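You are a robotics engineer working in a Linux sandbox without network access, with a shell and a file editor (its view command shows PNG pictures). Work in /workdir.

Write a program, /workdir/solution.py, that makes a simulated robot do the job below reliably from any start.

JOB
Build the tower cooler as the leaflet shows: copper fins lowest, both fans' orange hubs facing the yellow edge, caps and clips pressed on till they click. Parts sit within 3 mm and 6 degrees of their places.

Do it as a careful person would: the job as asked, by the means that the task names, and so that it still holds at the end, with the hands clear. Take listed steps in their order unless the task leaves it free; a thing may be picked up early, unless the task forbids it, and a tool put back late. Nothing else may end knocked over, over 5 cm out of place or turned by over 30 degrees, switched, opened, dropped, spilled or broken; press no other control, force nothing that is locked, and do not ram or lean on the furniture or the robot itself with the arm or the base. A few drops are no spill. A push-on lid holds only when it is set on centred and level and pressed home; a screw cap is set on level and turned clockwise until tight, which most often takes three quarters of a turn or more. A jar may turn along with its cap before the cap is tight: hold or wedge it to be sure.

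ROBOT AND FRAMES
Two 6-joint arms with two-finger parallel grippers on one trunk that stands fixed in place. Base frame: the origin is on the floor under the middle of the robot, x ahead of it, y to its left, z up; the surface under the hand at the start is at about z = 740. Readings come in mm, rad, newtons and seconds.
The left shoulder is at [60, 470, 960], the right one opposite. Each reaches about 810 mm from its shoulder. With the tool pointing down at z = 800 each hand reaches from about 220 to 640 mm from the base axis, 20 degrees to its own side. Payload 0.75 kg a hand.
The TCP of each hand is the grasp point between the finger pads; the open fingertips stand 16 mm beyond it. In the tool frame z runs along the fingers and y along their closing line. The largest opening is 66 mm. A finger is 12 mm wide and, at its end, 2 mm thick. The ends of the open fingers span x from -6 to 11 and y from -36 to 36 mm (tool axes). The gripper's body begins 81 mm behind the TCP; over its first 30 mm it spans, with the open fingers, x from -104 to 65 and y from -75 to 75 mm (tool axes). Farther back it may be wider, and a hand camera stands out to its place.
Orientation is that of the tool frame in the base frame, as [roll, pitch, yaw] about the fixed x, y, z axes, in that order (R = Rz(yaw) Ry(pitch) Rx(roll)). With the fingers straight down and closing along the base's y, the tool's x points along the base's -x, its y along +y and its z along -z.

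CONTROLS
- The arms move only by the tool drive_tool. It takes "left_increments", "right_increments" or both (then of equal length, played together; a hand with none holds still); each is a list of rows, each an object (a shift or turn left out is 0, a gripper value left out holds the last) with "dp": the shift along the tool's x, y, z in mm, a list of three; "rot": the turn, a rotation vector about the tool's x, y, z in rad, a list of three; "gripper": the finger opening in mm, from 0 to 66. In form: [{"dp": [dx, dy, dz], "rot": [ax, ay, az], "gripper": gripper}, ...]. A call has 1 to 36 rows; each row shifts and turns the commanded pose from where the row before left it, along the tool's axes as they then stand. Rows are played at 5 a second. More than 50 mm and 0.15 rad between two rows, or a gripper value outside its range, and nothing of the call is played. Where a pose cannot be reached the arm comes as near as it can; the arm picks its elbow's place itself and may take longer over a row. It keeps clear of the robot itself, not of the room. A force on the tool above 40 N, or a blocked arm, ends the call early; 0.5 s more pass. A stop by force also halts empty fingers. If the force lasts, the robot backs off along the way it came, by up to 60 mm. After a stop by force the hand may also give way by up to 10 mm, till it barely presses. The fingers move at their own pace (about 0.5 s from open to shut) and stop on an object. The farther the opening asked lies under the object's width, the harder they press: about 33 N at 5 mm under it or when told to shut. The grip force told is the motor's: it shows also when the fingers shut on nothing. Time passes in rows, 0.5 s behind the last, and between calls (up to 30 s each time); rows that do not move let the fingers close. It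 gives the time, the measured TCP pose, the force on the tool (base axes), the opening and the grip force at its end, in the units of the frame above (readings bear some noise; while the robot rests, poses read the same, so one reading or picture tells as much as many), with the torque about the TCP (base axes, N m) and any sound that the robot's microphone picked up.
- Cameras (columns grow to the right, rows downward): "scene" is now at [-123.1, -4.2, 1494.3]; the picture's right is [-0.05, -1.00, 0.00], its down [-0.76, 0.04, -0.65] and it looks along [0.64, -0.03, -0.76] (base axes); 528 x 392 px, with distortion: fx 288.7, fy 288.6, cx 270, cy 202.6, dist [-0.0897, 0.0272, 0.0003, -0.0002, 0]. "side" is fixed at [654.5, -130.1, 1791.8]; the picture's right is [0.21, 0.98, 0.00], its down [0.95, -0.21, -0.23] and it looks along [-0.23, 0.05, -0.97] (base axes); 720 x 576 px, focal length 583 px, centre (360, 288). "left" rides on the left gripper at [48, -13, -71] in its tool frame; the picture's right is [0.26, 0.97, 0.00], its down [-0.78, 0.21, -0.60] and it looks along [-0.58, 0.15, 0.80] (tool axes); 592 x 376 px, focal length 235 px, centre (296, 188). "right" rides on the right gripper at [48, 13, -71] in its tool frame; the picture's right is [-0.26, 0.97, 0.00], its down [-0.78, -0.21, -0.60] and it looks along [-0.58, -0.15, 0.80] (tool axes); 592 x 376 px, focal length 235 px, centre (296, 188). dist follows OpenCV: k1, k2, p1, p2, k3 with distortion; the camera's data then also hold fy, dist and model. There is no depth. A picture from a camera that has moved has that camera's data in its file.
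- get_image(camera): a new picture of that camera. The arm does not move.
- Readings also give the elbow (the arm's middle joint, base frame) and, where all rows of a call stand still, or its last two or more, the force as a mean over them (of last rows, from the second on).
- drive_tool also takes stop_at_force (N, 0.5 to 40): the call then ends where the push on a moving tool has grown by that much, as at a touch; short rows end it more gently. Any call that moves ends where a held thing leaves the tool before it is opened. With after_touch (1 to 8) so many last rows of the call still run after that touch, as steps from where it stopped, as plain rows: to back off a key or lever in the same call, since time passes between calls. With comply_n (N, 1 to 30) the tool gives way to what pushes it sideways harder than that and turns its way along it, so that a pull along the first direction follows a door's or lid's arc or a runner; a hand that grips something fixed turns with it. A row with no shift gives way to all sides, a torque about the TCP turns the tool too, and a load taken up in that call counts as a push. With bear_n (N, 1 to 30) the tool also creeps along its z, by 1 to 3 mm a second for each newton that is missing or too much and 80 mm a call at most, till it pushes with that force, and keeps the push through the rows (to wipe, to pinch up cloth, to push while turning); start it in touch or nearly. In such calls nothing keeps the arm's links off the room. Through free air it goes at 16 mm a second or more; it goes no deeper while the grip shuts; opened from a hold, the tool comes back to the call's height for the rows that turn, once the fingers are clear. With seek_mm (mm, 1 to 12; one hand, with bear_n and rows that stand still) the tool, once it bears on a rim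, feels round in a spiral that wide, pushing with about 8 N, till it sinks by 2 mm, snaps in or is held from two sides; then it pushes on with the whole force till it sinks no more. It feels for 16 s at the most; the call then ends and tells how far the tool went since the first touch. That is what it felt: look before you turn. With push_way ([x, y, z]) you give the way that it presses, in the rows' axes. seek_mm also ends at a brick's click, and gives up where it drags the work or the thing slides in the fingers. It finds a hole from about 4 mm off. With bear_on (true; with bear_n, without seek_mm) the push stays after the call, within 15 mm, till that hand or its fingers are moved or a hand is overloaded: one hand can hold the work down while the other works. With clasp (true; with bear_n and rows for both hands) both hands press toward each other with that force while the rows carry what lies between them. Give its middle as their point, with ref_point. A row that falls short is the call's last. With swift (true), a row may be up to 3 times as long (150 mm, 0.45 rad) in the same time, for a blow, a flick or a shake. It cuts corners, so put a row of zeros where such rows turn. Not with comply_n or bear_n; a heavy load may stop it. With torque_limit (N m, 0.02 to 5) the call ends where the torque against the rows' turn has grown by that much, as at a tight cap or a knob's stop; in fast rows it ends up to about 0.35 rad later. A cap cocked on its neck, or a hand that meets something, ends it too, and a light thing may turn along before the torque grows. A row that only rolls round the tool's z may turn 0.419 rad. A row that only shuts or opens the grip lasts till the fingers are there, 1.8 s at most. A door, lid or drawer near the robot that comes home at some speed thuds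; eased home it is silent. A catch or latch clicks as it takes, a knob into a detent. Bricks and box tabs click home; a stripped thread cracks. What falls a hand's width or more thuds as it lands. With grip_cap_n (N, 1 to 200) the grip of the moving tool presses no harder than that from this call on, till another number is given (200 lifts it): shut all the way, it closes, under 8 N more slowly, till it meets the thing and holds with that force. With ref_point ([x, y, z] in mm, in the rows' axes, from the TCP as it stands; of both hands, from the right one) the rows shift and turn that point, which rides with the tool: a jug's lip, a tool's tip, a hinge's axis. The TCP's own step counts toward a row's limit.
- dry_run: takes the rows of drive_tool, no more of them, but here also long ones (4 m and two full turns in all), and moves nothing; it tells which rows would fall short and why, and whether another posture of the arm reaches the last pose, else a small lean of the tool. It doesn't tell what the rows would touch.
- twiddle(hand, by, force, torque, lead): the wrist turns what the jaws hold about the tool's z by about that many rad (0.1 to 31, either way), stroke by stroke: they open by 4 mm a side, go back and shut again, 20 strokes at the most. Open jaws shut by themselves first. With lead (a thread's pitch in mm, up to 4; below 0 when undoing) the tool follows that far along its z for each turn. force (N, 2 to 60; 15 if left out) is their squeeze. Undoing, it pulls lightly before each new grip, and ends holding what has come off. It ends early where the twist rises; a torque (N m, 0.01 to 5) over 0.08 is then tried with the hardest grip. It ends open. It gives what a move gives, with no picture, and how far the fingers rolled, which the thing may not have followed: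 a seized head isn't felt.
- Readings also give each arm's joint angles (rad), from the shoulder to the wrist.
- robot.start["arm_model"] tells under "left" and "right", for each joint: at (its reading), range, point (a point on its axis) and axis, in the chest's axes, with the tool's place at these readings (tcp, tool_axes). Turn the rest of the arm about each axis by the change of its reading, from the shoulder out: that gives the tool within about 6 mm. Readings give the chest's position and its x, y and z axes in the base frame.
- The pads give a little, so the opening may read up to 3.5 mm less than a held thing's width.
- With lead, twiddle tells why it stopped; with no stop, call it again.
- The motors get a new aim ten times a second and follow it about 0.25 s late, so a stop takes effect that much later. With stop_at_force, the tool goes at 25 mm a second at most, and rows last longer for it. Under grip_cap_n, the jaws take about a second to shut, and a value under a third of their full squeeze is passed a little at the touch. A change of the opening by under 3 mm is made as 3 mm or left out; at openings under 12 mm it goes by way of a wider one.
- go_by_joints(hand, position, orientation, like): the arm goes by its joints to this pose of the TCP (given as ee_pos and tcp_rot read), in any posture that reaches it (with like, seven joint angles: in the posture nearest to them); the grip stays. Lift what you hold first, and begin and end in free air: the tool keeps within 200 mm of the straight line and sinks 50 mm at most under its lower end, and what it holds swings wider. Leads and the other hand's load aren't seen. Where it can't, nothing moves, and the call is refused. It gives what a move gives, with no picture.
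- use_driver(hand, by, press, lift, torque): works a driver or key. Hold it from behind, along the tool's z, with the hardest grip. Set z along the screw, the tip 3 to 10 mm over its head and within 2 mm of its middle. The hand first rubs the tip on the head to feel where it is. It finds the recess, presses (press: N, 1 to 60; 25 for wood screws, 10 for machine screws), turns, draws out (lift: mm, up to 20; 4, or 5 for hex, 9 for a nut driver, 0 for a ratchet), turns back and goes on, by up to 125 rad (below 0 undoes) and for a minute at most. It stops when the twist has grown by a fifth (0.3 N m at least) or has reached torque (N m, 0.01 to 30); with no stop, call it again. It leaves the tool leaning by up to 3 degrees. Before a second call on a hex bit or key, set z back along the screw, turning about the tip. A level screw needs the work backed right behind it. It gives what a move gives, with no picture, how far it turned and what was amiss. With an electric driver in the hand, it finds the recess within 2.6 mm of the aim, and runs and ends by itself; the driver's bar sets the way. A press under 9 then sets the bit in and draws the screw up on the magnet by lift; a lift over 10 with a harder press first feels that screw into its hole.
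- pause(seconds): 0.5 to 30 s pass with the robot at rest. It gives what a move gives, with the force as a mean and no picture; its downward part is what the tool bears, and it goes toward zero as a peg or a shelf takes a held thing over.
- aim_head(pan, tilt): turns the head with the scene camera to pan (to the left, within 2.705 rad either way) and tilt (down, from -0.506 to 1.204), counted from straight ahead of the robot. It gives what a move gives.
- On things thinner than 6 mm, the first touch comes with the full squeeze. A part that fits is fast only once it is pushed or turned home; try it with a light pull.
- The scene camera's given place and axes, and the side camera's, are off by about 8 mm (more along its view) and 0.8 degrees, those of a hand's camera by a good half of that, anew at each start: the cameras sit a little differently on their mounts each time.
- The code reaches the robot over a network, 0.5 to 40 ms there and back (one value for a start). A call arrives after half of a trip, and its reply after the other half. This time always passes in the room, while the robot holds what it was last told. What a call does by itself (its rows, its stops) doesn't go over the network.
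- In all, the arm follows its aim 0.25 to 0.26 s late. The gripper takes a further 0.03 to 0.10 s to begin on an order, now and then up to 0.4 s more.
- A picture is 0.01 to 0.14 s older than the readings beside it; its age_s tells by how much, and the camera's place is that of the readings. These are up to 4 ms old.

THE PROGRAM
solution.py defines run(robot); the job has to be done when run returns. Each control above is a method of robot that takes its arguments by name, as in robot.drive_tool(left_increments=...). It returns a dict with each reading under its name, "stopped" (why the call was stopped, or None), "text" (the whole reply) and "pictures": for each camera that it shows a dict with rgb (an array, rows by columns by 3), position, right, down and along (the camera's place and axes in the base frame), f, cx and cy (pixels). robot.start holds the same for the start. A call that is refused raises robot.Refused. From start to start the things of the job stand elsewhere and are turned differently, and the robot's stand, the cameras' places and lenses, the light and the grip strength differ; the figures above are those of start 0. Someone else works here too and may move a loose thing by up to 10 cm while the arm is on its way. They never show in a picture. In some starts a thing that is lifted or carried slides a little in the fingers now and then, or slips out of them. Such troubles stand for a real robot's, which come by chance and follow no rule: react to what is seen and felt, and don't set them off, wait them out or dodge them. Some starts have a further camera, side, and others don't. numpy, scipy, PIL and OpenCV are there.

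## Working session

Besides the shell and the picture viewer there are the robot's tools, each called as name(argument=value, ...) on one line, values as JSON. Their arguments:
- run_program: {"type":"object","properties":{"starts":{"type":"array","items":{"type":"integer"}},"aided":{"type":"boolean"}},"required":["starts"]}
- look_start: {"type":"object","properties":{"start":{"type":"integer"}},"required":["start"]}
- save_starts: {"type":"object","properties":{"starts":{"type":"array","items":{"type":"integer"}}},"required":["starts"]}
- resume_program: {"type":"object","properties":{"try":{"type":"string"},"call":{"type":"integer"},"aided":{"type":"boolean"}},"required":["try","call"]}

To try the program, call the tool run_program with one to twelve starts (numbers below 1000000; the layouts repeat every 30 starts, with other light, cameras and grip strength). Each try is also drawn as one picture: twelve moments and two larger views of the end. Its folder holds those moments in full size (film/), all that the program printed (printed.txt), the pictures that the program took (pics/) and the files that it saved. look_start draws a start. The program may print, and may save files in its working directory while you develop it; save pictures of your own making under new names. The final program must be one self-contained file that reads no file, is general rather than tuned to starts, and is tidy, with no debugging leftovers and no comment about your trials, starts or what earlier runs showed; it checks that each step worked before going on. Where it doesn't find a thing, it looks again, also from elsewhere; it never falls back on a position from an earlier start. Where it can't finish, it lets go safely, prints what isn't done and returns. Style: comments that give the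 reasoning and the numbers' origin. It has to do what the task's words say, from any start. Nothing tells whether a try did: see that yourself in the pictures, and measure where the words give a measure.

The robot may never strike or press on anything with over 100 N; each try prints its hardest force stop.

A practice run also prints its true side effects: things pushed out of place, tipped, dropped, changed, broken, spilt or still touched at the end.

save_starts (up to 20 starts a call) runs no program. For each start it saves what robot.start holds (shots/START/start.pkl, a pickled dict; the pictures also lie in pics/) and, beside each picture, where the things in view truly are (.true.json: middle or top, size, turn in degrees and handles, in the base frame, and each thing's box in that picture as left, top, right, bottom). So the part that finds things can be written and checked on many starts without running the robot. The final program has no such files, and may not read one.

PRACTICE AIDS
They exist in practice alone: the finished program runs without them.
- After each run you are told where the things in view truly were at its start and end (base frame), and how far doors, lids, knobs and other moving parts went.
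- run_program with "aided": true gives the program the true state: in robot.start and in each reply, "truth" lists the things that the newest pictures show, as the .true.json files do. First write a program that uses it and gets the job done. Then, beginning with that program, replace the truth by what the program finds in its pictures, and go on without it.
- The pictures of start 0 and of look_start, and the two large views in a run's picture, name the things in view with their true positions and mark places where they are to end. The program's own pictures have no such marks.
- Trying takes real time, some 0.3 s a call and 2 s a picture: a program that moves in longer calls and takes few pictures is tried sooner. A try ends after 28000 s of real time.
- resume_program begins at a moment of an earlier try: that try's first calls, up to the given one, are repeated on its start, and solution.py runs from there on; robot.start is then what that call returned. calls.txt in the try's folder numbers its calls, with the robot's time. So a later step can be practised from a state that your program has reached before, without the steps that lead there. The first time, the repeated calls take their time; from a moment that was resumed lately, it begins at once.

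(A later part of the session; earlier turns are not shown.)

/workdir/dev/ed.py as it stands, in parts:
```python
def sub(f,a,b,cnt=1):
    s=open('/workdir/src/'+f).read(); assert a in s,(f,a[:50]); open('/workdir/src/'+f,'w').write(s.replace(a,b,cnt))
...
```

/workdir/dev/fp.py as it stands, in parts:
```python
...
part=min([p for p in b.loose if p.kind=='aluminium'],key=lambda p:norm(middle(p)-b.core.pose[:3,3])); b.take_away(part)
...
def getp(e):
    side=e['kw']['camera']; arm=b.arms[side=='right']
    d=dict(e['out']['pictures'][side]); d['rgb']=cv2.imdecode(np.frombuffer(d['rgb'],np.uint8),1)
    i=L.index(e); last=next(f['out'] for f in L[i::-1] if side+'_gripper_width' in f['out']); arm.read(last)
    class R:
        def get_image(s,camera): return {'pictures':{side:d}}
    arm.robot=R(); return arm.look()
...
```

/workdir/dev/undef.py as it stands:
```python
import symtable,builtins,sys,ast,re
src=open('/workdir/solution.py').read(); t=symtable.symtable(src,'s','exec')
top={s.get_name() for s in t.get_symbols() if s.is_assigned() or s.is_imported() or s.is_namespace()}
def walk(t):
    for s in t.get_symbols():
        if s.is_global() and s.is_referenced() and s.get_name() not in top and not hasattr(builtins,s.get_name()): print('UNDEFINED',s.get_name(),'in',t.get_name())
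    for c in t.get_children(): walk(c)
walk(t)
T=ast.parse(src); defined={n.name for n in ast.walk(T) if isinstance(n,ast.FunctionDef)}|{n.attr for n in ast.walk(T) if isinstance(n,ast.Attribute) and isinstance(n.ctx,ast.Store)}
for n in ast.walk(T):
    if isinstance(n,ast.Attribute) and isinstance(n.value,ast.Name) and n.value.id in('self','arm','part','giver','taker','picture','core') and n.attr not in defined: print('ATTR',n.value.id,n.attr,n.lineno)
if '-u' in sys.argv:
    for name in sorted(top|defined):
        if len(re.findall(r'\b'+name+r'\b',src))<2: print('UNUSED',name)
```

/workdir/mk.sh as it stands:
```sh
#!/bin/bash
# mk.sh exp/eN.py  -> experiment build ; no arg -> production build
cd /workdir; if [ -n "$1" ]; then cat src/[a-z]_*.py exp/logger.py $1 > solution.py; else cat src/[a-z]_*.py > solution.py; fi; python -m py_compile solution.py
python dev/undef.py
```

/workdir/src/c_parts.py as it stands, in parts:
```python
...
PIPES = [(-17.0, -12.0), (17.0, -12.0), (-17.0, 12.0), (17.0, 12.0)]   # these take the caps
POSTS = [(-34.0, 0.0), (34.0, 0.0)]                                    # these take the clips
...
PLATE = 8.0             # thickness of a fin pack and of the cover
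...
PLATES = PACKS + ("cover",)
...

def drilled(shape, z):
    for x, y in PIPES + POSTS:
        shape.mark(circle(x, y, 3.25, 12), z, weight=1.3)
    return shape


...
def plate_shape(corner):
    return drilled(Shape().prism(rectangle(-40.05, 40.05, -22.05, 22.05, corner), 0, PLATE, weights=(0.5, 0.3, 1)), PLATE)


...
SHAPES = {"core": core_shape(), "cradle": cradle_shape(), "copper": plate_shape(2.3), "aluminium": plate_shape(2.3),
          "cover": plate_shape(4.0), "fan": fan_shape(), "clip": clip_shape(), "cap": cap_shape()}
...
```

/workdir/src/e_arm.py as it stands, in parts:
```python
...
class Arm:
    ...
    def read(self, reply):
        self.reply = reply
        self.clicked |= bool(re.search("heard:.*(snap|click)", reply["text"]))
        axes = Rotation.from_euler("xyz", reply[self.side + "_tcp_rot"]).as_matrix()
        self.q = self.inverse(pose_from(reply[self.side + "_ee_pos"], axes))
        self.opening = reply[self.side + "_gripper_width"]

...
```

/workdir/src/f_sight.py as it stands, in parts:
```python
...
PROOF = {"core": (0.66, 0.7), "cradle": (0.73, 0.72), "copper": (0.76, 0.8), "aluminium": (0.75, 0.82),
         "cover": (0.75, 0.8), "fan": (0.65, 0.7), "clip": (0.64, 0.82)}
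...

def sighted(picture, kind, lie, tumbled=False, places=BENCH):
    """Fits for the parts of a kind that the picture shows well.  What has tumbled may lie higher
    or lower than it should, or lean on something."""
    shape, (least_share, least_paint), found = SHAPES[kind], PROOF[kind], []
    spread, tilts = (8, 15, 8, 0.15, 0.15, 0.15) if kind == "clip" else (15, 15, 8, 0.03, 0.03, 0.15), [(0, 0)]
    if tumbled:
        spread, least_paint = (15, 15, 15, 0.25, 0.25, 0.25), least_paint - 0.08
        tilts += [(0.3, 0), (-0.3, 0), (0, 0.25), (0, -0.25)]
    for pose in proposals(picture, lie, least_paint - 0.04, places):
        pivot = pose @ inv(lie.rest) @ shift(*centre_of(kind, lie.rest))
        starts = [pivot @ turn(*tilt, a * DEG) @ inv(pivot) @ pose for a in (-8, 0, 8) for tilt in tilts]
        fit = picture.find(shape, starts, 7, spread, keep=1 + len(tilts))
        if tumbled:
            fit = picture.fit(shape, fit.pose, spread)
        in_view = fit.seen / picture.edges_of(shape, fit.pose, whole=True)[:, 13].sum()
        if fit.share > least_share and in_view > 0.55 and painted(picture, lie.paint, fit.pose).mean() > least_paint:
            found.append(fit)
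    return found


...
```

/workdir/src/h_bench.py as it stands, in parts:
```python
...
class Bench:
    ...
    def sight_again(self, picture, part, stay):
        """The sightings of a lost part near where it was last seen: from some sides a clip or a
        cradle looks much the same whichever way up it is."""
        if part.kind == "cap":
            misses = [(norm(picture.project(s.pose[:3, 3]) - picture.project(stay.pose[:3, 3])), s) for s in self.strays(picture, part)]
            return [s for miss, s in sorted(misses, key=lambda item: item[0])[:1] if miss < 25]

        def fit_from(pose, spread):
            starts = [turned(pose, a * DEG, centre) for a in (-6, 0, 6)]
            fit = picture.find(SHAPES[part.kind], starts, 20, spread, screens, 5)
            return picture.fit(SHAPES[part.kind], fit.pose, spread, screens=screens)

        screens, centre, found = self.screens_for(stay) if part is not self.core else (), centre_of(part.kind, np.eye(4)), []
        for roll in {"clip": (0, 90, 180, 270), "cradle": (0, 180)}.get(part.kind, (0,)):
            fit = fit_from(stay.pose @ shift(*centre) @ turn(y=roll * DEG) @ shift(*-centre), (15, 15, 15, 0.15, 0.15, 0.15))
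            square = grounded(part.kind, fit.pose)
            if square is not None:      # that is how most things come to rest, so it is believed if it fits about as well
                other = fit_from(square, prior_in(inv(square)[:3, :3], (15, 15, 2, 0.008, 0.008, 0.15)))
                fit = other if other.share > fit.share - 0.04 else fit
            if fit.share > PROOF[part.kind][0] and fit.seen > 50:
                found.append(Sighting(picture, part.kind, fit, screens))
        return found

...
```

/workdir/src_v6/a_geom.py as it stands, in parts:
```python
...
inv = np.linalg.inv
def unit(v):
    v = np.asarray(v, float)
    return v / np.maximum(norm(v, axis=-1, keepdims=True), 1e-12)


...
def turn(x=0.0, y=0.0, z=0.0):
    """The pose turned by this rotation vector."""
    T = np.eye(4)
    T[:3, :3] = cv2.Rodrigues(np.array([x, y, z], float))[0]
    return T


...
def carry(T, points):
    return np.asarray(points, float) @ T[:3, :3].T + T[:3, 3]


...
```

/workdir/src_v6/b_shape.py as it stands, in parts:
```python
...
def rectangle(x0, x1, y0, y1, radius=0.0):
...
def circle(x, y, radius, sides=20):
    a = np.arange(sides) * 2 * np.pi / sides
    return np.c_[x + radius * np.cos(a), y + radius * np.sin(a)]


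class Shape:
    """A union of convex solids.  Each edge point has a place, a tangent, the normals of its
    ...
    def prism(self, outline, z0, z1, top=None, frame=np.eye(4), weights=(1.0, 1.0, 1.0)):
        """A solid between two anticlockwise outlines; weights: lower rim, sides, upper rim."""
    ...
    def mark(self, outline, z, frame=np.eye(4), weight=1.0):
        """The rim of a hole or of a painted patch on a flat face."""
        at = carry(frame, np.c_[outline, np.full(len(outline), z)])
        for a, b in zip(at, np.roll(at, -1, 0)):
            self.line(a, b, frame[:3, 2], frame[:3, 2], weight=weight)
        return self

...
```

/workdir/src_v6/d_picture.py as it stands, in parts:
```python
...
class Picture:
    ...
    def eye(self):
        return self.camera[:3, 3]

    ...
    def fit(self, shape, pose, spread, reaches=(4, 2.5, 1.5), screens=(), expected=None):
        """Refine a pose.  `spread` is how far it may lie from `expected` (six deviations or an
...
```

```bash
cd /workdir; sed -i "s/i=L.index(e);/i=[f['n'] for f in L].index(e['n']);/" dev/fp.py; timeout 560 python3 dev/fp.py 360 500 2>&1 | cut -c1-150 | awk '{f=($0 ~ /facing -?0.0[0-4]/); if(f) n++; else print} END{print n" edge-on"}' | head -90
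```

```text
[('aluminium', array([537.51, 298.63, 759.37])), ('aluminium', array([465.04, 316.34, 759.21]))]
362 [529. 291. 771.] lean 1 share 0.85 merit 4.06 facing 0.63 holes 0.85/78 [0.92 0.83]
365 [586. 175. 759.] lean 1 share 0.91 merit 4.59 facing 0.90 holes 0.97/94 [1. 1.]
367 [586. 175. 759.] lean 0 share 0.93 merit 4.72 facing 0.84 holes 0.98/94 [1. 1.]
370 [293. -44. 783.] lean 56 share 0.83 merit 4.23 facing 0.77 holes 0.86/94 [0.96 0.94]
372 [577. 171. 768.] lean 1 share 0.86 merit 3.74 facing 0.62 holes 0.88/53 [0.83 0.75]
386 [584. 174. 763.] lean 0 share 0.94 merit 4.57 facing 0.59 holes 0.92/94 [1.   0.92]
390 [683.  31. 760.] lean 60 share 0.75 merit 3.04 facing -0.05 holes 0.00/0 [1.   0.22]
410 [323. -35. 759.] lean 109 share 0.86 merit 3.29 facing -0.50 holes 0.00/0 [0.96 0.64]
416 [345. -10. 813.] lean 23 share 0.84 merit 4.15 facing 1.00 holes 0.76/94 [0.88 0.64]
423 [584. 175. 760.] lean 0 share 0.97 merit 4.90 facing 0.47 holes 0.98/94 [1. 1.]
425 [584. 175. 760.] lean 0 share 0.96 merit 4.86 facing 0.40 holes 0.98/94 [1.   0.78]
442 [584. 172. 764.] lean 0 share 0.92 merit 4.37 facing 0.55 holes 0.93/82 [0.94 0.72]
444 [ 788. -187.  764.] lean 118 share 0.78 merit 3.07 facing -1.00 holes 0.00/0 [1.   0.53]
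462 [529. 291. 771.] lean 1 share 0.84 merit 3.95 facing 0.63 holes 0.84/78 [0.9  0.78]
464 [575. 170. 770.] lean 1 share 0.85 merit 3.66 facing 0.61 holes 0.88/56 [0.83 0.72]
473 [586. 175. 759.] lean 0 share 0.91 merit 4.59 facing 0.90 holes 0.97/94 [1. 1.]
475 [586. 175. 759.] lean 1 share 0.94 merit 4.77 facing 0.84 holes 0.98/94 [1. 1.]
480 [375.  13. 783.] lean 106 share 0.83 merit 3.33 facing -0.53 holes 0.00/0 [0.88 0.72]
487 [583. 174. 762.] lean 1 share 0.90 merit 4.57 facing 0.64 holes 0.93/94 [1. 1.]
492 [582. 172. 766.] lean 1 share 0.87 merit 4.39 facing 0.68 holes 0.89/94 [1. 1.]
495 [586. 176. 759.] lean 0 share 0.98 merit 4.61 facing 0.96 holes 0.99/94 [1.   0.83]
497 [586. 175. 759.] lean 1 share 0.91 merit 4.63 facing 0.94 holes 0.97/94 [1. 1.]
50 edge-on
```

```bash
cd /workdir; cp -r src src_v7; cat > /tmp/e.py <<'E'
exec(open('/workdir/dev/ed.py').read())
sub('c_parts.py','''    return drilled(Shape().prism(rectangle(-40.05, 40.05, -22.05, 22.05, corner), 0, PLATE, weights=(0.5, 0.3, 1)), PLATE)
''','''    s = Shape().prism(rectangle(-40.05, 40.05, -22.05, 22.05, corner), 0, PLATE, weights=(0.5, 0.3, 1))
    return drilled(drilled(s, PLATE), 0, turn(x=np.pi))
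''')
sub('c_parts.py','''def drilled(shape, z):
    for x, y in PIPES + POSTS:
        shape.mark(circle(x, y, 3.25, 12), z, weight=1.3)
''','''def drilled(shape, z, face=np.eye(4)):
    for x, y in PIPES + POSTS:
        shape.mark(circle(x, y, 3.25, 12), z, face, 1.3)
''')
sub('f_sight.py','''def sighted(picture, kind, lie,''','''def convincing(picture, kind, fit):
    """Whether enough of a part's edges were found.  Seen edge-on, a plate would match any straight edge."""
    return fit.share > PROOF[kind][0] and (kind not in PLATES or abs(unit(carry(inv(fit.pose), picture.eye))[2]) > 0.2)


def sighted(picture, kind, lie,''')
sub('f_sight.py','shape, (least_share, least_paint), found = SHAPES[kind], PROOF[kind], []','shape, least_paint, found = SHAPES[kind], PROOF[kind][1], []')
sub('f_sight.py','if fit.share > least_share and in_view','if convincing(picture, kind, fit) and in_view')
sub('h_bench.py','if fit.share > PROOF[part.kind][0] and fit.seen > 50:','if convincing(picture, part.kind, fit) and fit.seen > 50:')
E
python3 /tmp/e.py; grep -n "def mark" -A8 src/b_shape.py; timeout 560 python3 dev/fp.py 360 500 2>&1 | cut -c1-150 | grep -v "\[5[78]" | head -40; cat exp/stress.py
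```

```text
51:    def mark(self, outline, z, frame=np.eye(4), weight=1.0):
52-        """The rim of a hole or of a painted patch on a flat face."""
53-        at = carry(frame, np.c_[outline, np.full(len(outline), z)])
54-        for a, b in zip(at, np.roll(at, -1, 0)):
55-            self.line(a, b, frame[:3, 2], frame[:3, 2], weight=weight)
56-        return self
57-
58-    def add(self, other, T=np.eye(4), weight=1.0):
59-        R = T[:3, :3]
[('aluminium', array([537.51, 298.63, 759.37])), ('aluminium', array([465.04, 316.34, 759.21]))]
362 [529. 291. 771.] lean 1 share 0.85 merit 4.06 facing 0.63 holes 0.85/78 [0.92 0.83]
370 [293. -44. 783.] lean 56 share 0.83 merit 4.23 facing 0.77 holes 0.86/94 [0.96 0.94]
416 [345. -10. 813.] lean 23 share 0.84 merit 4.15 facing 1.00 holes 0.76/94 [0.88 0.64]
462 [529. 291. 771.] lean 1 share 0.84 merit 3.95 facing 0.63 holes 0.84/78 [0.9  0.78]
def run(robot):
    r = Logged(robot); b = Builder(r)
    rng = np.random.default_rng(int(abs(robot.start['left_ee_pos'][0]) * 1000) + SEED)
    steps = {12 + int(rng.integers(2)), 14 + int(rng.integers(2)), 8 + int(rng.integers(4)), 1 + int(rng.integers(7))}
    if rng.random() < 0.6: steps.add(0)
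    real = Arm.drive
    def drive(s, aims, grip=None, delay=0, **o):
        if s.load is not None and len(b.built) in steps and len(aims) > 9 and s.load.kind == STEPS[len(b.built)][0] and grip is None:
            steps.discard(len(b.built)); k = max(1, int(len(aims) * rng.uniform(0.1, 0.65)))
            real(s, aims[:k]); load = s.load; s.load = None
            print('DROP', load.kind, (s.pose @ s.grasp)[:3, 3].round())
            real(s, [s.aim] * 4, min(66, s.opening + 14)); s.load = load
            raise Trouble('the %s was let fall' % load.kind)
        return real(s, aims, grip, delay, **o)
    Arm.drive = drive
    job(r, b)
SEED = 1
```

```bash
cd /workdir; sed -i 's/^SEED = 1/SEED = 2/' exp/stress.py; ./mk.sh exp/stress.py
```

```text
(no output)
```

run_program(starts=[0,1,2,3,4,5,6,7,8,9], aided=true)

```text
start 0: the program ran to its end; ended at 1059 s after 717 calls; force stops 0; side effects: none; picture: runs/051_start0/film.png
truly, at the start (base frame, mm): cooler core middle [403.0, -77.0, 796.0], turned -84.0 degrees; fan cradle middle [518.0, -254.0, 751.0], turned -66.0 degrees; copper fin pack middle [432.0, 110.0, 759.0], turned -79.0 degrees; copper fin pack middle [485.0, 231.0, 759.0], turned -79.0 degrees; aluminium fin pack middle [338.0, 202.0, 759.0], turned -79.0 degrees; aluminium fin pack middle [506.0, 125.0, 759.0], turned -79.0 degrees; aluminium fin pack middle [359.0, 96.0, 759.0], turned -79.0 degrees; aluminium fin pack middle [411.0, 216.0, 759.0], turned -79.0 degrees; top cover middle [566.0, -87.0, 744.0], turned 158.0 degrees; cooler fan middle [311.0, -354.0, 780.0], turned -81.0 degrees; cooler fan middle [697.0, -383.0, 780.0], turned -149.0 degrees; pipe cap middle [460.0, -477.0, 754.0], turned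 -30.0 degrees; pipe cap middle [699.0, -233.0, 746.0], turned 47.0 degrees; pipe cap middle [387.0, -494.0, 746.0], turned -125.0 degrees; pipe cap middle [360.0, -434.0, 746.0], turned -169.0 degrees; fan clip middle [461.0, -392.0, 754.0], turned 172.0 degrees
truly, at the end (base frame, mm): cooler core middle [331.0, -35.0, 796.0], turned -83.0 degrees; fan cradle middle [330.0, -35.0, 779.0], turned -83.0 degrees; copper fin pack middle [331.0, -35.0, 797.0], turned -83.0 degrees; copper fin pack middle [331.0, -35.0, 788.0], turned -83.0 degrees; aluminium fin pack middle [331.0, -35.0, 814.0], turned -83.0 degrees; aluminium fin pack middle [331.0, -35.0, 822.0], turned -83.0 degrees; aluminium fin pack middle [331.0, -35.0, 805.0], turned -83.0 degrees; aluminium fin pack middle [331.0, -35.0, 830.0], turned -83.0 degrees; top cover middle [331.0, -35.0, 839.0], turned -83.0 degrees; cooler fan middle [295.0, -39.0, 817.0], turned -83.0 degrees; cooler fan middle [366.0, -31.0, 817.0], turned -28.0 degrees; pipe cap middle [317.0, -20.0, 850.0], turned 23.0 degrees; pipe cap middle [345.0, -51.0, 850.0], turned 85.0 degrees; pipe cap middle [321.0, -54.0, 850.0], turned -72.0 degrees; pipe cap middle [341.0, -17.0, 850.0], turned -120.0 degrees; fan clip middle [327.0, -2.0, 856.0], turned 97.0 degrees
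110 DROP cradle [ 492. -199.  882.]
111 Once more, as the cradle was let fall.
155 DROP copper [390.  52. 882.]
156 Once more, as the copper was let fall.
402 DROP cap [ 408. -324.  888.]
403 Once more, as the cap was let fall.
521 DROP fan [ 635. -289.  883.]
522 Once more, as the fan was let fall.
579 DROP clip [ 477. -393.  869.]
580 Once more, as the clip was let fall.
717 built 16 cpu 103

start 1: the program ran to its end; ended at 1620 s after 1035 calls; force stops 0; side effects: none; picture: runs/051_start1/film.png
truly, at the start (base frame, mm): cooler core middle [597.0, -41.0, 796.0], turned 175.0 degrees; fan cradle middle [335.0, -31.0, 751.0], turned 8.0 degrees; copper fin pack middle [442.0, 138.0, 759.0], turned -76.0 degrees; copper fin pack middle [489.0, 261.0, 759.0], turned -76.0 degrees; aluminium fin pack middle [343.0, 225.0, 759.0], turned -76.0 degrees; aluminium fin pack middle [515.0, 156.0, 759.0], turned -76.0 degrees; aluminium fin pack middle [369.0, 120.0, 759.0], turned -76.0 degrees; aluminium fin pack middle [416.0, 243.0, 759.0], turned -76.0 degrees; top cover middle [463.0, 16.0, 744.0], turned 15.0 degrees; cooler fan middle [469.0, -147.0, 780.0], turned -164.0 degrees; cooler fan middle [338.0, -442.0, 780.0], turned -17.0 degrees; pipe cap middle [590.0, -176.0, 746.0], turned -111.0 degrees; pipe cap middle [558.0, -265.0, 746.0], turned 145.0 degrees; pipe cap middle [497.0, -221.0, 746.0], turned -50.0 degrees; pipe cap middle [660.0, -212.0, 746.0], turned 79.0 degrees; fan clip middle [313.0, -286.0, 754.0], turned 38.0 degrees
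truly, at the end (base frame, mm): cooler core middle [487.0, -136.0, 796.0], turned -177.0 degrees; fan cradle middle [487.0, -136.0, 779.0], turned 3.0 degrees; copper fin pack middle [487.0, -137.0, 788.0], turned 3.0 degrees; copper fin pack middle [487.0, -137.0, 797.0], turned -177.0 degrees; aluminium fin pack middle [487.0, -136.0, 830.0], turned -177.0 degrees; aluminium fin pack middle [487.0, -137.0, 814.0], turned -177.0 degrees; aluminium fin pack middle [487.0, -137.0, 805.0], turned 3.0 degrees; aluminium fin pack middle [487.0, -136.0, 822.0], turned -177.0 degrees; top cover middle [487.0, -136.0, 839.0], turned 3.0 degrees; cooler fan middle [489.0, -172.0, 817.0], turned -177.0 degrees; cooler fan middle [485.0, -101.0, 817.0], turned -177.0 degrees; pipe cap middle [470.0, -125.0, 850.0], turned -100.0 degrees; pipe cap middle [504.0, -123.0, 850.0], turned 158.0 degrees; pipe cap middle [505.0, -147.0, 850.0], turned -68.0 degrees; pipe cap middle [471.0, -149.0, 850.0], turned 93.0 degrees; fan clip middle [521.0, -134.0, 856.0], turned -177.0 degrees
218 Once more, as the copper is not where it was.
236 Once more, as the right arm stopped in row 7 (right hand): the held thing left the tool.
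322 Once more, as the right arm stopped in row 6 (right hand): the held thing left the tool.
367 DROP aluminium [514. 158. 802.]
368 Once more, as the aluminium was let fall.
548 DROP cap [ 459. -238.  788.]
549 Once more, as the cap was let fall.
661 DROP fan [ 449. -326.  903.]
662 Once more, as the fan was let fall.
786 Once more, as the right arm stopped in row 6 (right hand): the held thing left the tool.
795 Once more, as the clip is not where it was.
824 Once more, as the fingers slid off the fan.
890 Once more, as the clip is not where it was.
908 DROP clip [ 302. -174.  890.]
909 Once more, as the clip was let fall.
921 Once more, as the left arm cannot reach a pose.
1035 built 16 cpu 163

start 2: the program ran to its end; ended at 2251 s after 1396 calls; force stops 0; side effects: cool fan0 on the floor; cool fan1 on the floor; picture: runs/051_start2/film.png
truly, at the start (base frame, mm): cooler core middle [501.0, 58.0, 796.0], turned 112.0 degrees; fan cradle middle [476.0, -90.0, 751.0], turned -92.0 degrees; copper fin pack middle [491.0, 247.0, 759.0], turned -83.0 degrees; copper fin pack middle [552.0, 363.0, 759.0], turned -83.0 degrees; aluminium fin pack middle [403.0, 345.0, 759.0], turned -83.0 degrees; aluminium fin pack middle [565.0, 256.0, 759.0], turned -83.0 degrees; aluminium fin pack middle [416.0, 238.0, 759.0], turned -83.0 degrees; aluminium fin pack middle [478.0, 354.0, 759.0], turned -83.0 degrees; top cover middle [671.0, -101.0, 744.0], turned 107.0 degrees; cooler fan middle [551.0, -282.0, 780.0], turned 92.0 degrees; cooler fan middle [327.0, -76.0, 780.0], turned 156.0 degrees; pipe cap middle [279.0, 77.0, 746.0], turned -111.0 degrees; pipe cap middle [335.0, -256.0, 746.0], turned 106.0 degrees; pipe cap middle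 [345.0, -206.0, 746.0], turned 73.0 degrees; pipe cap middle [614.0, -88.0, 746.0], turned 170.0 degrees; fan clip middle [681.0, -242.0, 746.0], turned -162.0 degrees
truly, at the end (base frame, mm): cooler core middle [350.0, -9.0, 796.0], turned 168.0 degrees; fan cradle middle [349.0, -10.0, 779.0], turned 168.0 degrees; copper fin pack middle [349.0, -9.0, 788.0], turned -12.0 degrees; copper fin pack middle [349.0, -10.0, 797.0], turned -12.0 degrees; aluminium fin pack middle [350.0, -9.0, 822.0], turned -12.0 degrees; aluminium fin pack middle [350.0, -9.0, 814.0], turned -12.0 degrees; aluminium fin pack middle [350.0, -10.0, 805.0], turned -12.0 degrees; aluminium fin pack middle [350.0, -9.0, 830.0], turned -12.0 degrees; top cover middle [350.0, -9.0, 839.0], turned -12.0 degrees; cooler fan middle [-129.0, -766.0, 12.0], turned 76.0 degrees; cooler fan middle [496.0, -637.0, 12.0], turned 26.0 degrees; pipe cap middle [369.0, -1.0, 850.0], turned -79.0 degrees; pipe cap middle [335.0, 6.0, 850.0], turned 178.0 degrees; pipe cap middle [364.0, -24.0, 850.0], turned 148.0 degrees; pipe cap middle [330.0, -17.0, 850.0], turned -179.0 degrees; fan clip middle [681.0, -242.0, 746.0], turned -162.0 degrees
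67 DROP cradle [ 539. -135.  878.]
68 Once more, as the cradle was let fall.
87 Once more, as the right arm stopped in row 31 (right hand): the held thing left the tool.
355 DROP aluminium [477. 167. 882.]
356 Once more, as the aluminium was let fall.
552 DROP cap [600. -88. 784.]
553 Once more, as the cap was let fall.
595 DROP fan [ 261. -165.  886.]
596 Once more, as the fan was let fall.
1389 FAIL a fan has been dropped and cannot be found
1396 built 12 cpu 306

start 3: the program ran to its end; ended at 1613 s after 1077 calls; force stops 0; side effects: none; picture: runs/051_start3/film.png
truly, at the start (base frame, mm): cooler core middle [586.0, 35.0, 796.0], turned 95.0 degrees; fan cradle middle [440.0, -36.0, 751.0], turned 67.0 degrees; copper fin pack middle [464.0, 210.0, 759.0], turned -81.0 degrees; copper fin pack middle [522.0, 328.0, 759.0], turned -81.0 degrees; aluminium fin pack middle [374.0, 305.0, 759.0], turned -81.0 degrees; aluminium fin pack middle [538.0, 221.0, 759.0], turned -81.0 degrees; aluminium fin pack middle [390.0, 198.0, 759.0], turned -81.0 degrees; aluminium fin pack middle [448.0, 316.0, 759.0], turned -81.0 degrees; top cover middle [577.0, -125.0, 744.0], turned -114.0 degrees; cooler fan middle [347.0, -157.0, 780.0], turned -87.0 degrees; cooler fan middle [570.0, -364.0, 780.0], turned -15.0 degrees; pipe cap middle [514.0, -148.0, 746.0], turned -174.0 degrees; pipe cap middle [640.0, -230.0, 746.0], turned 138.0 degrees; pipe cap middle [564.0, -120.0, 754.0], turned 49.0 degrees; pipe cap middle [643.0, -275.0, 746.0], turned 112.0 degrees; fan clip middle [559.0, -263.0, 746.0], turned -12.0 degrees
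truly, at the end (base frame, mm): cooler core middle [515.0, 90.0, 796.0], turned 100.0 degrees; fan cradle middle [514.0, 90.0, 779.0], turned 100.0 degrees; copper fin pack middle [514.0, 90.0, 788.0], turned -80.0 degrees; copper fin pack middle [514.0, 90.0, 797.0], turned -80.0 degrees; aluminium fin pack middle [514.0, 90.0, 822.0], turned -80.0 degrees; aluminium fin pack middle [514.0, 90.0, 814.0], turned -80.0 degrees; aluminium fin pack middle [514.0, 90.0, 805.0], turned -80.0 degrees; aluminium fin pack middle [514.0, 90.0, 830.0], turned -80.0 degrees; top cover middle [514.0, 90.0, 839.0], turned -80.0 degrees; cooler fan middle [548.0, 97.0, 817.0], turned 100.0 degrees; cooler fan middle [479.0, 85.0, 817.0], turned 10.0 degrees; pipe cap middle [529.0, 75.0, 850.0], turned -113.0 degrees; pipe cap middle [506.0, 71.0, 850.0], turned -165.0 degrees; pipe cap middle [524.0, 109.0, 850.0], turned 87.0 degrees; pipe cap middle [500.0, 105.0, 850.0], turned -179.0 degrees; fan clip middle [509.0, 123.0, 856.0], turned -80.0 degrees
59 Once more, as the cradle is not where it was.
109 DROP cradle [362. -14. 816.]
110 Once more, as the cradle was let fall.
279 DROP aluminium [445. 321. 834.]
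280 Once more, as the aluminium was let fall.
485 DROP cap [ 641. -225.  818.]
486 Once more, as the cap was let fall.
601 Once more, as the cap does not go onto its rod.
744 DROP fan [ 513. -210.  880.]
745 Once more, as the fan was let fall.
803 Once more, as the fingers slid off the fan.
822 Once more, as the fingers slid off the fan.
945 DROP clip [445. -64. 916.]
946 Once more, as the clip was let fall.
1077 built 16 cpu 147

start 4: the program ran to its end; ended at 1449 s after 929 calls; force stops 0; side effects: none; picture: runs/051_start4/film.png
truly, at the start (base frame, mm): cooler core middle [495.0, 22.0, 796.0], turned -87.0 degrees; fan cradle middle [338.0, -137.0, 751.0], turned -112.0 degrees; copper fin pack middle [390.0, 202.0, 759.0], turned -119.0 degrees; copper fin pack middle [507.0, 261.0, 759.0], turned -119.0 degrees; aluminium fin pack middle [376.0, 333.0, 759.0], turned -119.0 degrees; aluminium fin pack middle [456.0, 166.0, 759.0], turned -119.0 degrees; aluminium fin pack middle [324.0, 238.0, 759.0], turned -119.0 degrees; aluminium fin pack middle [442.0, 297.0, 759.0], turned -119.0 degrees; top cover middle [504.0, -113.0, 744.0], turned -67.0 degrees; cooler fan middle [649.0, -337.0, 780.0], turned -100.0 degrees; cooler fan middle [593.0, -251.0, 780.0], turned -174.0 degrees; pipe cap middle [652.0, -176.0, 746.0], turned 163.0 degrees; pipe cap middle [524.0, -331.0, 746.0], turned 13.0 degrees; pipe cap middle [589.0, -162.0, 746.0], turned -89.0 degrees; pipe cap middle [379.0, -7.0, 746.0], turned -31.0 degrees; fan clip middle [467.0, -199.0, 746.0], turned -93.0 degrees
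truly, at the end (base frame, mm): cooler core middle [342.0, 17.0, 796.0], turned -88.0 degrees; fan cradle middle [342.0, 16.0, 779.0], turned -88.0 degrees; copper fin pack middle [341.0, 17.0, 797.0], turned -88.0 degrees; copper fin pack middle [341.0, 17.0, 788.0], turned 92.0 degrees; aluminium fin pack middle [341.0, 17.0, 822.0], turned 92.0 degrees; aluminium fin pack middle [341.0, 17.0, 814.0], turned -88.0 degrees; aluminium fin pack middle [341.0, 17.0, 805.0], turned -88.0 degrees; aluminium fin pack middle [341.0, 17.0, 830.0], turned 92.0 degrees; top cover middle [341.0, 17.0, 839.0], turned -88.0 degrees; cooler fan middle [377.0, 17.0, 817.0], turned 26.0 degrees; cooler fan middle [306.0, 15.0, 817.0], turned -89.0 degrees; pipe cap middle [354.0, 0.0, 850.0], turned -146.0 degrees; pipe cap middle [329.0, 34.0, 850.0], turned 87.0 degrees; pipe cap middle [353.0, 34.0, 850.0], turned -57.0 degrees; pipe cap middle [330.0, 0.0, 850.0], turned -54.0 degrees; fan clip middle [341.0, 51.0, 856.0], turned 92.0 degrees
62 Once more, as the right arm stopped in row 10 (right hand): the held thing left the tool.
252 DROP copper [400. 129. 884.]
253 Once more, as the copper was let fall.
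508 DROP cap [ 584. -171.  787.]
509 Once more, as the cap was let fall.
634 DROP fan [ 574. -240.  881.]
635 Once more, as the fan was let fall.
644 Once more, as the clip is not where it was.
703 Once more, as the clip sits oddly in the fingers.
712 Once more, as the clip is not where it was.
841 DROP clip [ 475. -110.  905.]
842 Once more, as the clip was let fall.
866 Once more, as the right arm stopped in row 7 (right hand): the held thing left the tool.
929 built 16 cpu 160

start 5: the program ran to its end; ended at 1172 s after 782 calls; force stops 0; side effects: none; picture: runs/051_start5/film.png
truly, at the start (base frame, mm): cooler core middle [383.0, 85.0, 796.0], turned -90.0 degrees; fan cradle middle [318.0, -66.0, 751.0], turned -96.0 degrees; copper fin pack middle [508.0, 258.0, 759.0], turned -84.0 degrees; copper fin pack middle [572.0, 373.0, 759.0], turned -84.0 degrees; aluminium fin pack middle [422.0, 358.0, 759.0], turned -84.0 degrees; aluminium fin pack middle [582.0, 266.0, 759.0], turned -84.0 degrees; aluminium fin pack middle [433.0, 250.0, 759.0], turned -84.0 degrees; aluminium fin pack middle [497.0, 365.0, 759.0], turned -84.0 degrees; top cover middle [272.0, -222.0, 744.0], turned -114.0 degrees; cooler fan middle [522.0, -267.0, 780.0], turned -87.0 degrees; cooler fan middle [536.0, -180.0, 780.0], turned 165.0 degrees; pipe cap middle [603.0, -40.0, 746.0], turned -95.0 degrees; pipe cap middle [438.0, -17.0, 746.0], turned -9.0 degrees; pipe cap middle [561.0, 52.0, 746.0], turned 78.0 degrees; pipe cap middle [437.0, -49.0, 746.0], turned -7.0 degrees; fan clip middle [298.0, -185.0, 752.0], turned 68.0 degrees
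truly, at the end (base frame, mm): cooler core middle [332.0, 11.0, 796.0], turned -95.0 degrees; fan cradle middle [332.0, 11.0, 779.0], turned -95.0 degrees; copper fin pack middle [332.0, 10.0, 788.0], turned -95.0 degrees; copper fin pack middle [332.0, 11.0, 797.0], turned -95.0 degrees; aluminium fin pack middle [332.0, 11.0, 822.0], turned -95.0 degrees; aluminium fin pack middle [332.0, 11.0, 814.0], turned -95.0 degrees; aluminium fin pack middle [332.0, 10.0, 805.0], turned -95.0 degrees; aluminium fin pack middle [331.0, 11.0, 830.0], turned -95.0 degrees; top cover middle [332.0, 11.0, 839.0], turned -95.0 degrees; cooler fan middle [367.0, 8.0, 817.0], turned -96.0 degrees; cooler fan middle [297.0, 14.0, 817.0], turned -95.0 degrees; pipe cap middle [345.0, 26.0, 850.0], turned -89.0 degrees; pipe cap middle [342.0, -7.0, 850.0], turned 99.0 degrees; pipe cap middle [318.0, -5.0, 850.0], turned 58.0 degrees; pipe cap middle [321.0, 29.0, 850.0], turned 17.0 degrees; fan clip middle [335.0, 45.0, 856.0], turned -95.0 degrees
305 DROP aluminium [473. 259. 880.]
306 Once more, as the aluminium was let fall.
412 DROP cap [385. -11. 881.]
413 Once more, as the cap was let fall.
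424 Once more, as the cap lies otherwise than it seemed.
516 Once more, as the cap is not where it was.
528 Once more, as the cap lies otherwise than it seemed.
549 Once more, as the cap is not where it was.
590 DROP fan [ 523. -174.  882.]
591 Once more, as the fan was let fall.
680 DROP clip [394. -73. 901.]
681 Once more, as the clip was let fall.
782 built 16 cpu 121

start 6: the program ran to its end; ended at 1282 s after 855 calls; force stops 0; side effects: none; picture: runs/051_start6/film.png
truly, at the start (base frame, mm): cooler core middle [439.0, 14.0, 796.0], turned 80.0 degrees; fan cradle middle [419.0, -142.0, 751.0], turned -96.0 degrees; copper fin pack middle [545.0, 190.0, 759.0], turned -73.0 degrees; copper fin pack middle [585.0, 315.0, 759.0], turned -73.0 degrees; aluminium fin pack middle [441.0, 271.0, 759.0], turned -73.0 degrees; aluminium fin pack middle [616.0, 212.0, 759.0], turned -73.0 degrees; aluminium fin pack middle [473.0, 168.0, 759.0], turned -73.0 degrees; aluminium fin pack middle [513.0, 293.0, 759.0], turned -73.0 degrees; top cover middle [594.0, 48.0, 744.0], turned -30.0 degrees; cooler fan middle [554.0, -203.0, 780.0], turned -101.0 degrees; cooler fan middle [650.0, -189.0, 780.0], turned 124.0 degrees; pipe cap middle [302.0, -39.0, 746.0], turned -46.0 degrees; pipe cap middle [634.0, -103.0, 746.0], turned 31.0 degrees; pipe cap middle [341.0, 51.0, 746.0], turned -31.0 degrees; pipe cap middle [697.0, -268.0, 746.0], turned 132.0 degrees; fan clip middle [349.0, -356.0, 746.0], turned 70.0 degrees
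truly, at the end (base frame, mm): cooler core middle [339.0, 11.0, 796.0], turned 82.0 degrees; fan cradle middle [339.0, 10.0, 779.0], turned -98.0 degrees; copper fin pack middle [339.0, 10.0, 788.0], turned -98.0 degrees; copper fin pack middle [339.0, 10.0, 797.0], turned -98.0 degrees; aluminium fin pack middle [339.0, 10.0, 814.0], turned -98.0 degrees; aluminium fin pack middle [339.0, 10.0, 830.0], turned -98.0 degrees; aluminium fin pack middle [339.0, 10.0, 805.0], turned -98.0 degrees; aluminium fin pack middle [339.0, 10.0, 822.0], turned -98.0 degrees; top cover middle [339.0, 11.0, 839.0], turned -98.0 degrees; cooler fan middle [374.0, 6.0, 817.0], turned -12.0 degrees; cooler fan middle [304.0, 15.0, 817.0], turned 82.0 degrees; pipe cap middle [349.0, -8.0, 850.0], turned -67.0 degrees; pipe cap middle [330.0, 29.0, 850.0], turned -5.0 degrees; pipe cap middle [354.0, 26.0, 850.0], turned 8.0 degrees; pipe cap middle [325.0, -4.0, 850.0], turned -130.0 degrees; fan clip middle [335.0, -23.0, 856.0], turned -98.0 degrees
89 Once more, as the core is not where it was.
290 DROP aluminium [473. 171. 866.]
291 Once more, as the aluminium was let fall.
486 DROP cap [ 583. -119.  889.]
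487 Once more, as the cap was let fall.
570 DROP fan [ 505. -165.  883.]
571 Once more, as the fan was let fall.
716 DROP clip [ 549. -119.  897.]
717 Once more, as the clip was let fall.
732 Once more, as the fingers met something beside the clip.
855 built 16 cpu 121

start 7: the program ran to its end; ended at 1176 s after 811 calls; force stops 0; side effects: none; picture: runs/051_start7/film.png
truly, at the start (base frame, mm): cooler core middle [494.0, -109.0, 796.0], turned -91.0 degrees; fan cradle middle [314.0, 47.0, 751.0], turned 180.0 degrees; copper fin pack middle [527.0, 93.0, 759.0], turned -76.0 degrees; copper fin pack middle [574.0, 216.0, 759.0], turned -76.0 degrees; aluminium fin pack middle [428.0, 180.0, 759.0], turned -76.0 degrees; aluminium fin pack middle [600.0, 111.0, 759.0], turned -76.0 degrees; aluminium fin pack middle [455.0, 75.0, 759.0], turned -76.0 degrees; aluminium fin pack middle [501.0, 198.0, 759.0], turned -76.0 degrees; top cover middle [657.0, -224.0, 744.0], turned 43.0 degrees; cooler fan middle [731.0, -374.0, 780.0], turned 166.0 degrees; cooler fan middle [645.0, -412.0, 780.0], turned -85.0 degrees; pipe cap middle [373.0, -137.0, 746.0], turned 79.0 degrees; pipe cap middle [490.0, -202.0, 746.0], turned -6.0 degrees; pipe cap middle [581.0, -322.0, 746.0], turned -14.0 degrees; pipe cap middle [422.0, -297.0, 754.0], turned -78.0 degrees; fan clip middle [648.0, -95.0, 746.0], turned -152.0 degrees
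truly, at the end (base frame, mm): cooler core middle [332.0, -6.0, 796.0], turned -94.0 degrees; fan cradle middle [331.0, -6.0, 779.0], turned -93.0 degrees; copper fin pack middle [331.0, -6.0, 797.0], turned -93.0 degrees; copper fin pack middle [331.0, -6.0, 788.0], turned -93.0 degrees; aluminium fin pack middle [331.0, -6.0, 814.0], turned -93.0 degrees; aluminium fin pack middle [331.0, -6.0, 830.0], turned -93.0 degrees; aluminium fin pack middle [331.0, -6.0, 805.0], turned -93.0 degrees; aluminium fin pack middle [331.0, -6.0, 822.0], turned -93.0 degrees; top cover middle [331.0, -6.0, 839.0], turned 87.0 degrees; cooler fan middle [367.0, -8.0, 817.0], turned 18.0 degrees; cooler fan middle [296.0, -5.0, 817.0], turned -93.0 degrees; pipe cap middle [345.0, 10.0, 850.0], turned 39.0 degrees; pipe cap middle [319.0, -22.0, 850.0], turned 20.0 degrees; pipe cap middle [321.0, 12.0, 850.0], turned 27.0 degrees; pipe cap middle [342.0, -24.0, 850.0], turned -53.0 degrees; fan clip middle [329.0, -40.0, 856.0], turned 87.0 degrees
139 Once more, as the core is not where it was.
382 DROP aluminium [586. 114. 877.]
383 Once more, as the aluminium was let fall.
547 DROP cap [ 411. -173.  882.]
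548 Once more, as the cap was let fall.
655 DROP fan [ 627. -402.  889.]
656 Once more, as the fan was let fall.
755 DROP clip [ 550. -160.  890.]
756 Once more, as the clip was let fall.
811 built 16 cpu 112

start 8: the program ran to its end; ended at 1422 s after 955 calls; force stops 0; side effects: none; picture: runs/051_start8/film.png
truly, at the start (base frame, mm): cooler core middle [499.0, -94.0, 796.0], turned -165.0 degrees; fan cradle middle [407.0, -229.0, 751.0], turned -94.0 degrees; copper fin pack middle [448.0, 112.0, 759.0], turned -68.0 degrees; copper fin pack middle [478.0, 240.0, 759.0], turned -68.0 degrees; aluminium fin pack middle [339.0, 184.0, 759.0], turned -68.0 degrees; aluminium fin pack middle [518.0, 140.0, 759.0], turned -68.0 degrees; aluminium fin pack middle [379.0, 84.0, 759.0], turned -68.0 degrees; aluminium fin pack middle [408.0, 212.0, 759.0], turned -68.0 degrees; top cover middle [261.0, -344.0, 744.0], turned -7.0 degrees; cooler fan middle [522.0, -231.0, 780.0], turned 152.0 degrees; cooler fan middle [531.0, -347.0, 780.0], turned -67.0 degrees; pipe cap middle [453.0, -480.0, 746.0], turned -171.0 degrees; pipe cap middle [645.0, -362.0, 746.0], turned 119.0 degrees; pipe cap middle [360.0, -74.0, 746.0], turned -41.0 degrees; pipe cap middle [570.0, -415.0, 746.0], turned 88.0 degrees; fan clip middle [381.0, -302.0, 750.0], turned 90.0 degrees
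truly, at the end (base frame, mm): cooler core middle [310.0, -42.0, 796.0], turned -179.0 degrees; fan cradle middle [309.0, -42.0, 779.0], turned -178.0 degrees; copper fin pack middle [309.0, -42.0, 788.0], turned 1.0 degrees; copper fin pack middle [309.0, -42.0, 797.0], turned 1.0 degrees; aluminium fin pack middle [310.0, -42.0, 814.0], turned 2.0 degrees; aluminium fin pack middle [310.0, -41.0, 830.0], turned -178.0 degrees; aluminium fin pack middle [309.0, -42.0, 805.0], turned 2.0 degrees; aluminium fin pack middle [310.0, -42.0, 822.0], turned 2.0 degrees; top cover middle [310.0, -41.0, 839.0], turned 2.0 degrees; cooler fan middle [308.0, -7.0, 817.0], turned -178.0 degrees; cooler fan middle [310.0, -77.0, 817.0], turned -178.0 degrees; pipe cap middle [292.0, -30.0, 850.0], turned -103.0 degrees; pipe cap middle [293.0, -54.0, 850.0], turned 166.0 degrees; pipe cap middle [326.0, -29.0, 850.0], turned -11.0 degrees; pipe cap middle [327.0, -53.0, 850.0], turned 166.0 degrees; fan clip middle [276.0, -43.0, 856.0], turned -178.0 degrees
446 DROP aluminium [499. 119. 880.]
447 Once more, as the aluminium was let fall.
465 Once more, as the left arm stopped in row 19 (left hand): the held thing left the tool.
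502 Once more, as the left arm stopped in row 10 (left hand): the held thing left the tool.
584 DROP cap [ 457. -268.  880.]
585 Once more, as the cap was let fall.
738 Once more, as the right arm stopped in row 4 (right hand): the held thing left the tool.
815 DROP clip [ 402. -198.  891.]
816 Once more, as the clip was let fall.
955 built 16 cpu 135

start 9: the program ran to its end; ended at 1124 s after 770 calls; force stops 0; side effects: none; picture: runs/051_start9/film.png
truly, at the start (base frame, mm): cooler core middle [500.0, -85.0, 796.0], turned -90.0 degrees; fan cradle middle [491.0, -239.0, 751.0], turned -80.0 degrees; copper fin pack middle [511.0, 110.0, 759.0], turned -88.0 degrees; copper fin pack middle [582.0, 221.0, 759.0], turned -88.0 degrees; aluminium fin pack middle [433.0, 216.0, 759.0], turned -88.0 degrees; aluminium fin pack middle [586.0, 113.0, 759.0], turned -88.0 degrees; aluminium fin pack middle [436.0, 108.0, 759.0], turned -88.0 degrees; aluminium fin pack middle [508.0, 218.0, 759.0], turned -88.0 degrees; top cover middle [624.0, -63.0, 744.0], turned 154.0 degrees; cooler fan middle [312.0, -463.0, 780.0], turned -164.0 degrees; cooler fan middle [650.0, -480.0, 780.0], turned 24.0 degrees; pipe cap middle [374.0, -245.0, 746.0], turned -12.0 degrees; pipe cap middle [629.0, -202.0, 746.0], turned -164.0 degrees; pipe cap middle [460.0, 12.0, 746.0], turned 133.0 degrees; pipe cap middle [300.0, -240.0, 746.0], turned -120.0 degrees; fan clip middle [536.0, -363.0, 746.0], turned -176.0 degrees
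truly, at the end (base frame, mm): cooler core middle [329.0, -2.0, 796.0], turned -96.0 degrees; fan cradle middle [329.0, -3.0, 779.0], turned -96.0 degrees; copper fin pack middle [330.0, -3.0, 788.0], turned -96.0 degrees; copper fin pack middle [329.0, -2.0, 797.0], turned -96.0 degrees; aluminium fin pack middle [329.0, -3.0, 814.0], turned -96.0 degrees; aluminium fin pack middle [329.0, -3.0, 830.0], turned -96.0 degrees; aluminium fin pack middle [329.0, -3.0, 805.0], turned -96.0 degrees; aluminium fin pack middle [329.0, -3.0, 822.0], turned -96.0 degrees; top cover middle [329.0, -2.0, 839.0], turned 84.0 degrees; cooler fan middle [294.0, 1.0, 817.0], turned 53.0 degrees; cooler fan middle [364.0, -6.0, 817.0], turned -96.0 degrees; pipe cap middle [316.0, -18.0, 850.0], turned 15.0 degrees; pipe cap middle [339.0, -20.0, 850.0], turned -138.0 degrees; pipe cap middle [343.0, 13.0, 850.0], turned 114.0 degrees; pipe cap middle [319.0, 16.0, 850.0], turned -114.0 degrees; fan clip middle [333.0, 32.0, 856.0], turned 84.0 degrees
285 DROP aluminium [401. 146. 881.]
286 Once more, as the aluminium was let fall.
442 DROP cap [ 305. -218.  879.]
443 Once more, as the cap was let fall.
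557 DROP fan [ 365. -365.  897.]
558 Once more, as the fan was let fall.
712 DROP clip [ 532. -107.  918.]
713 Once more, as the clip was let fall.
770 built 16 cpu 106
```

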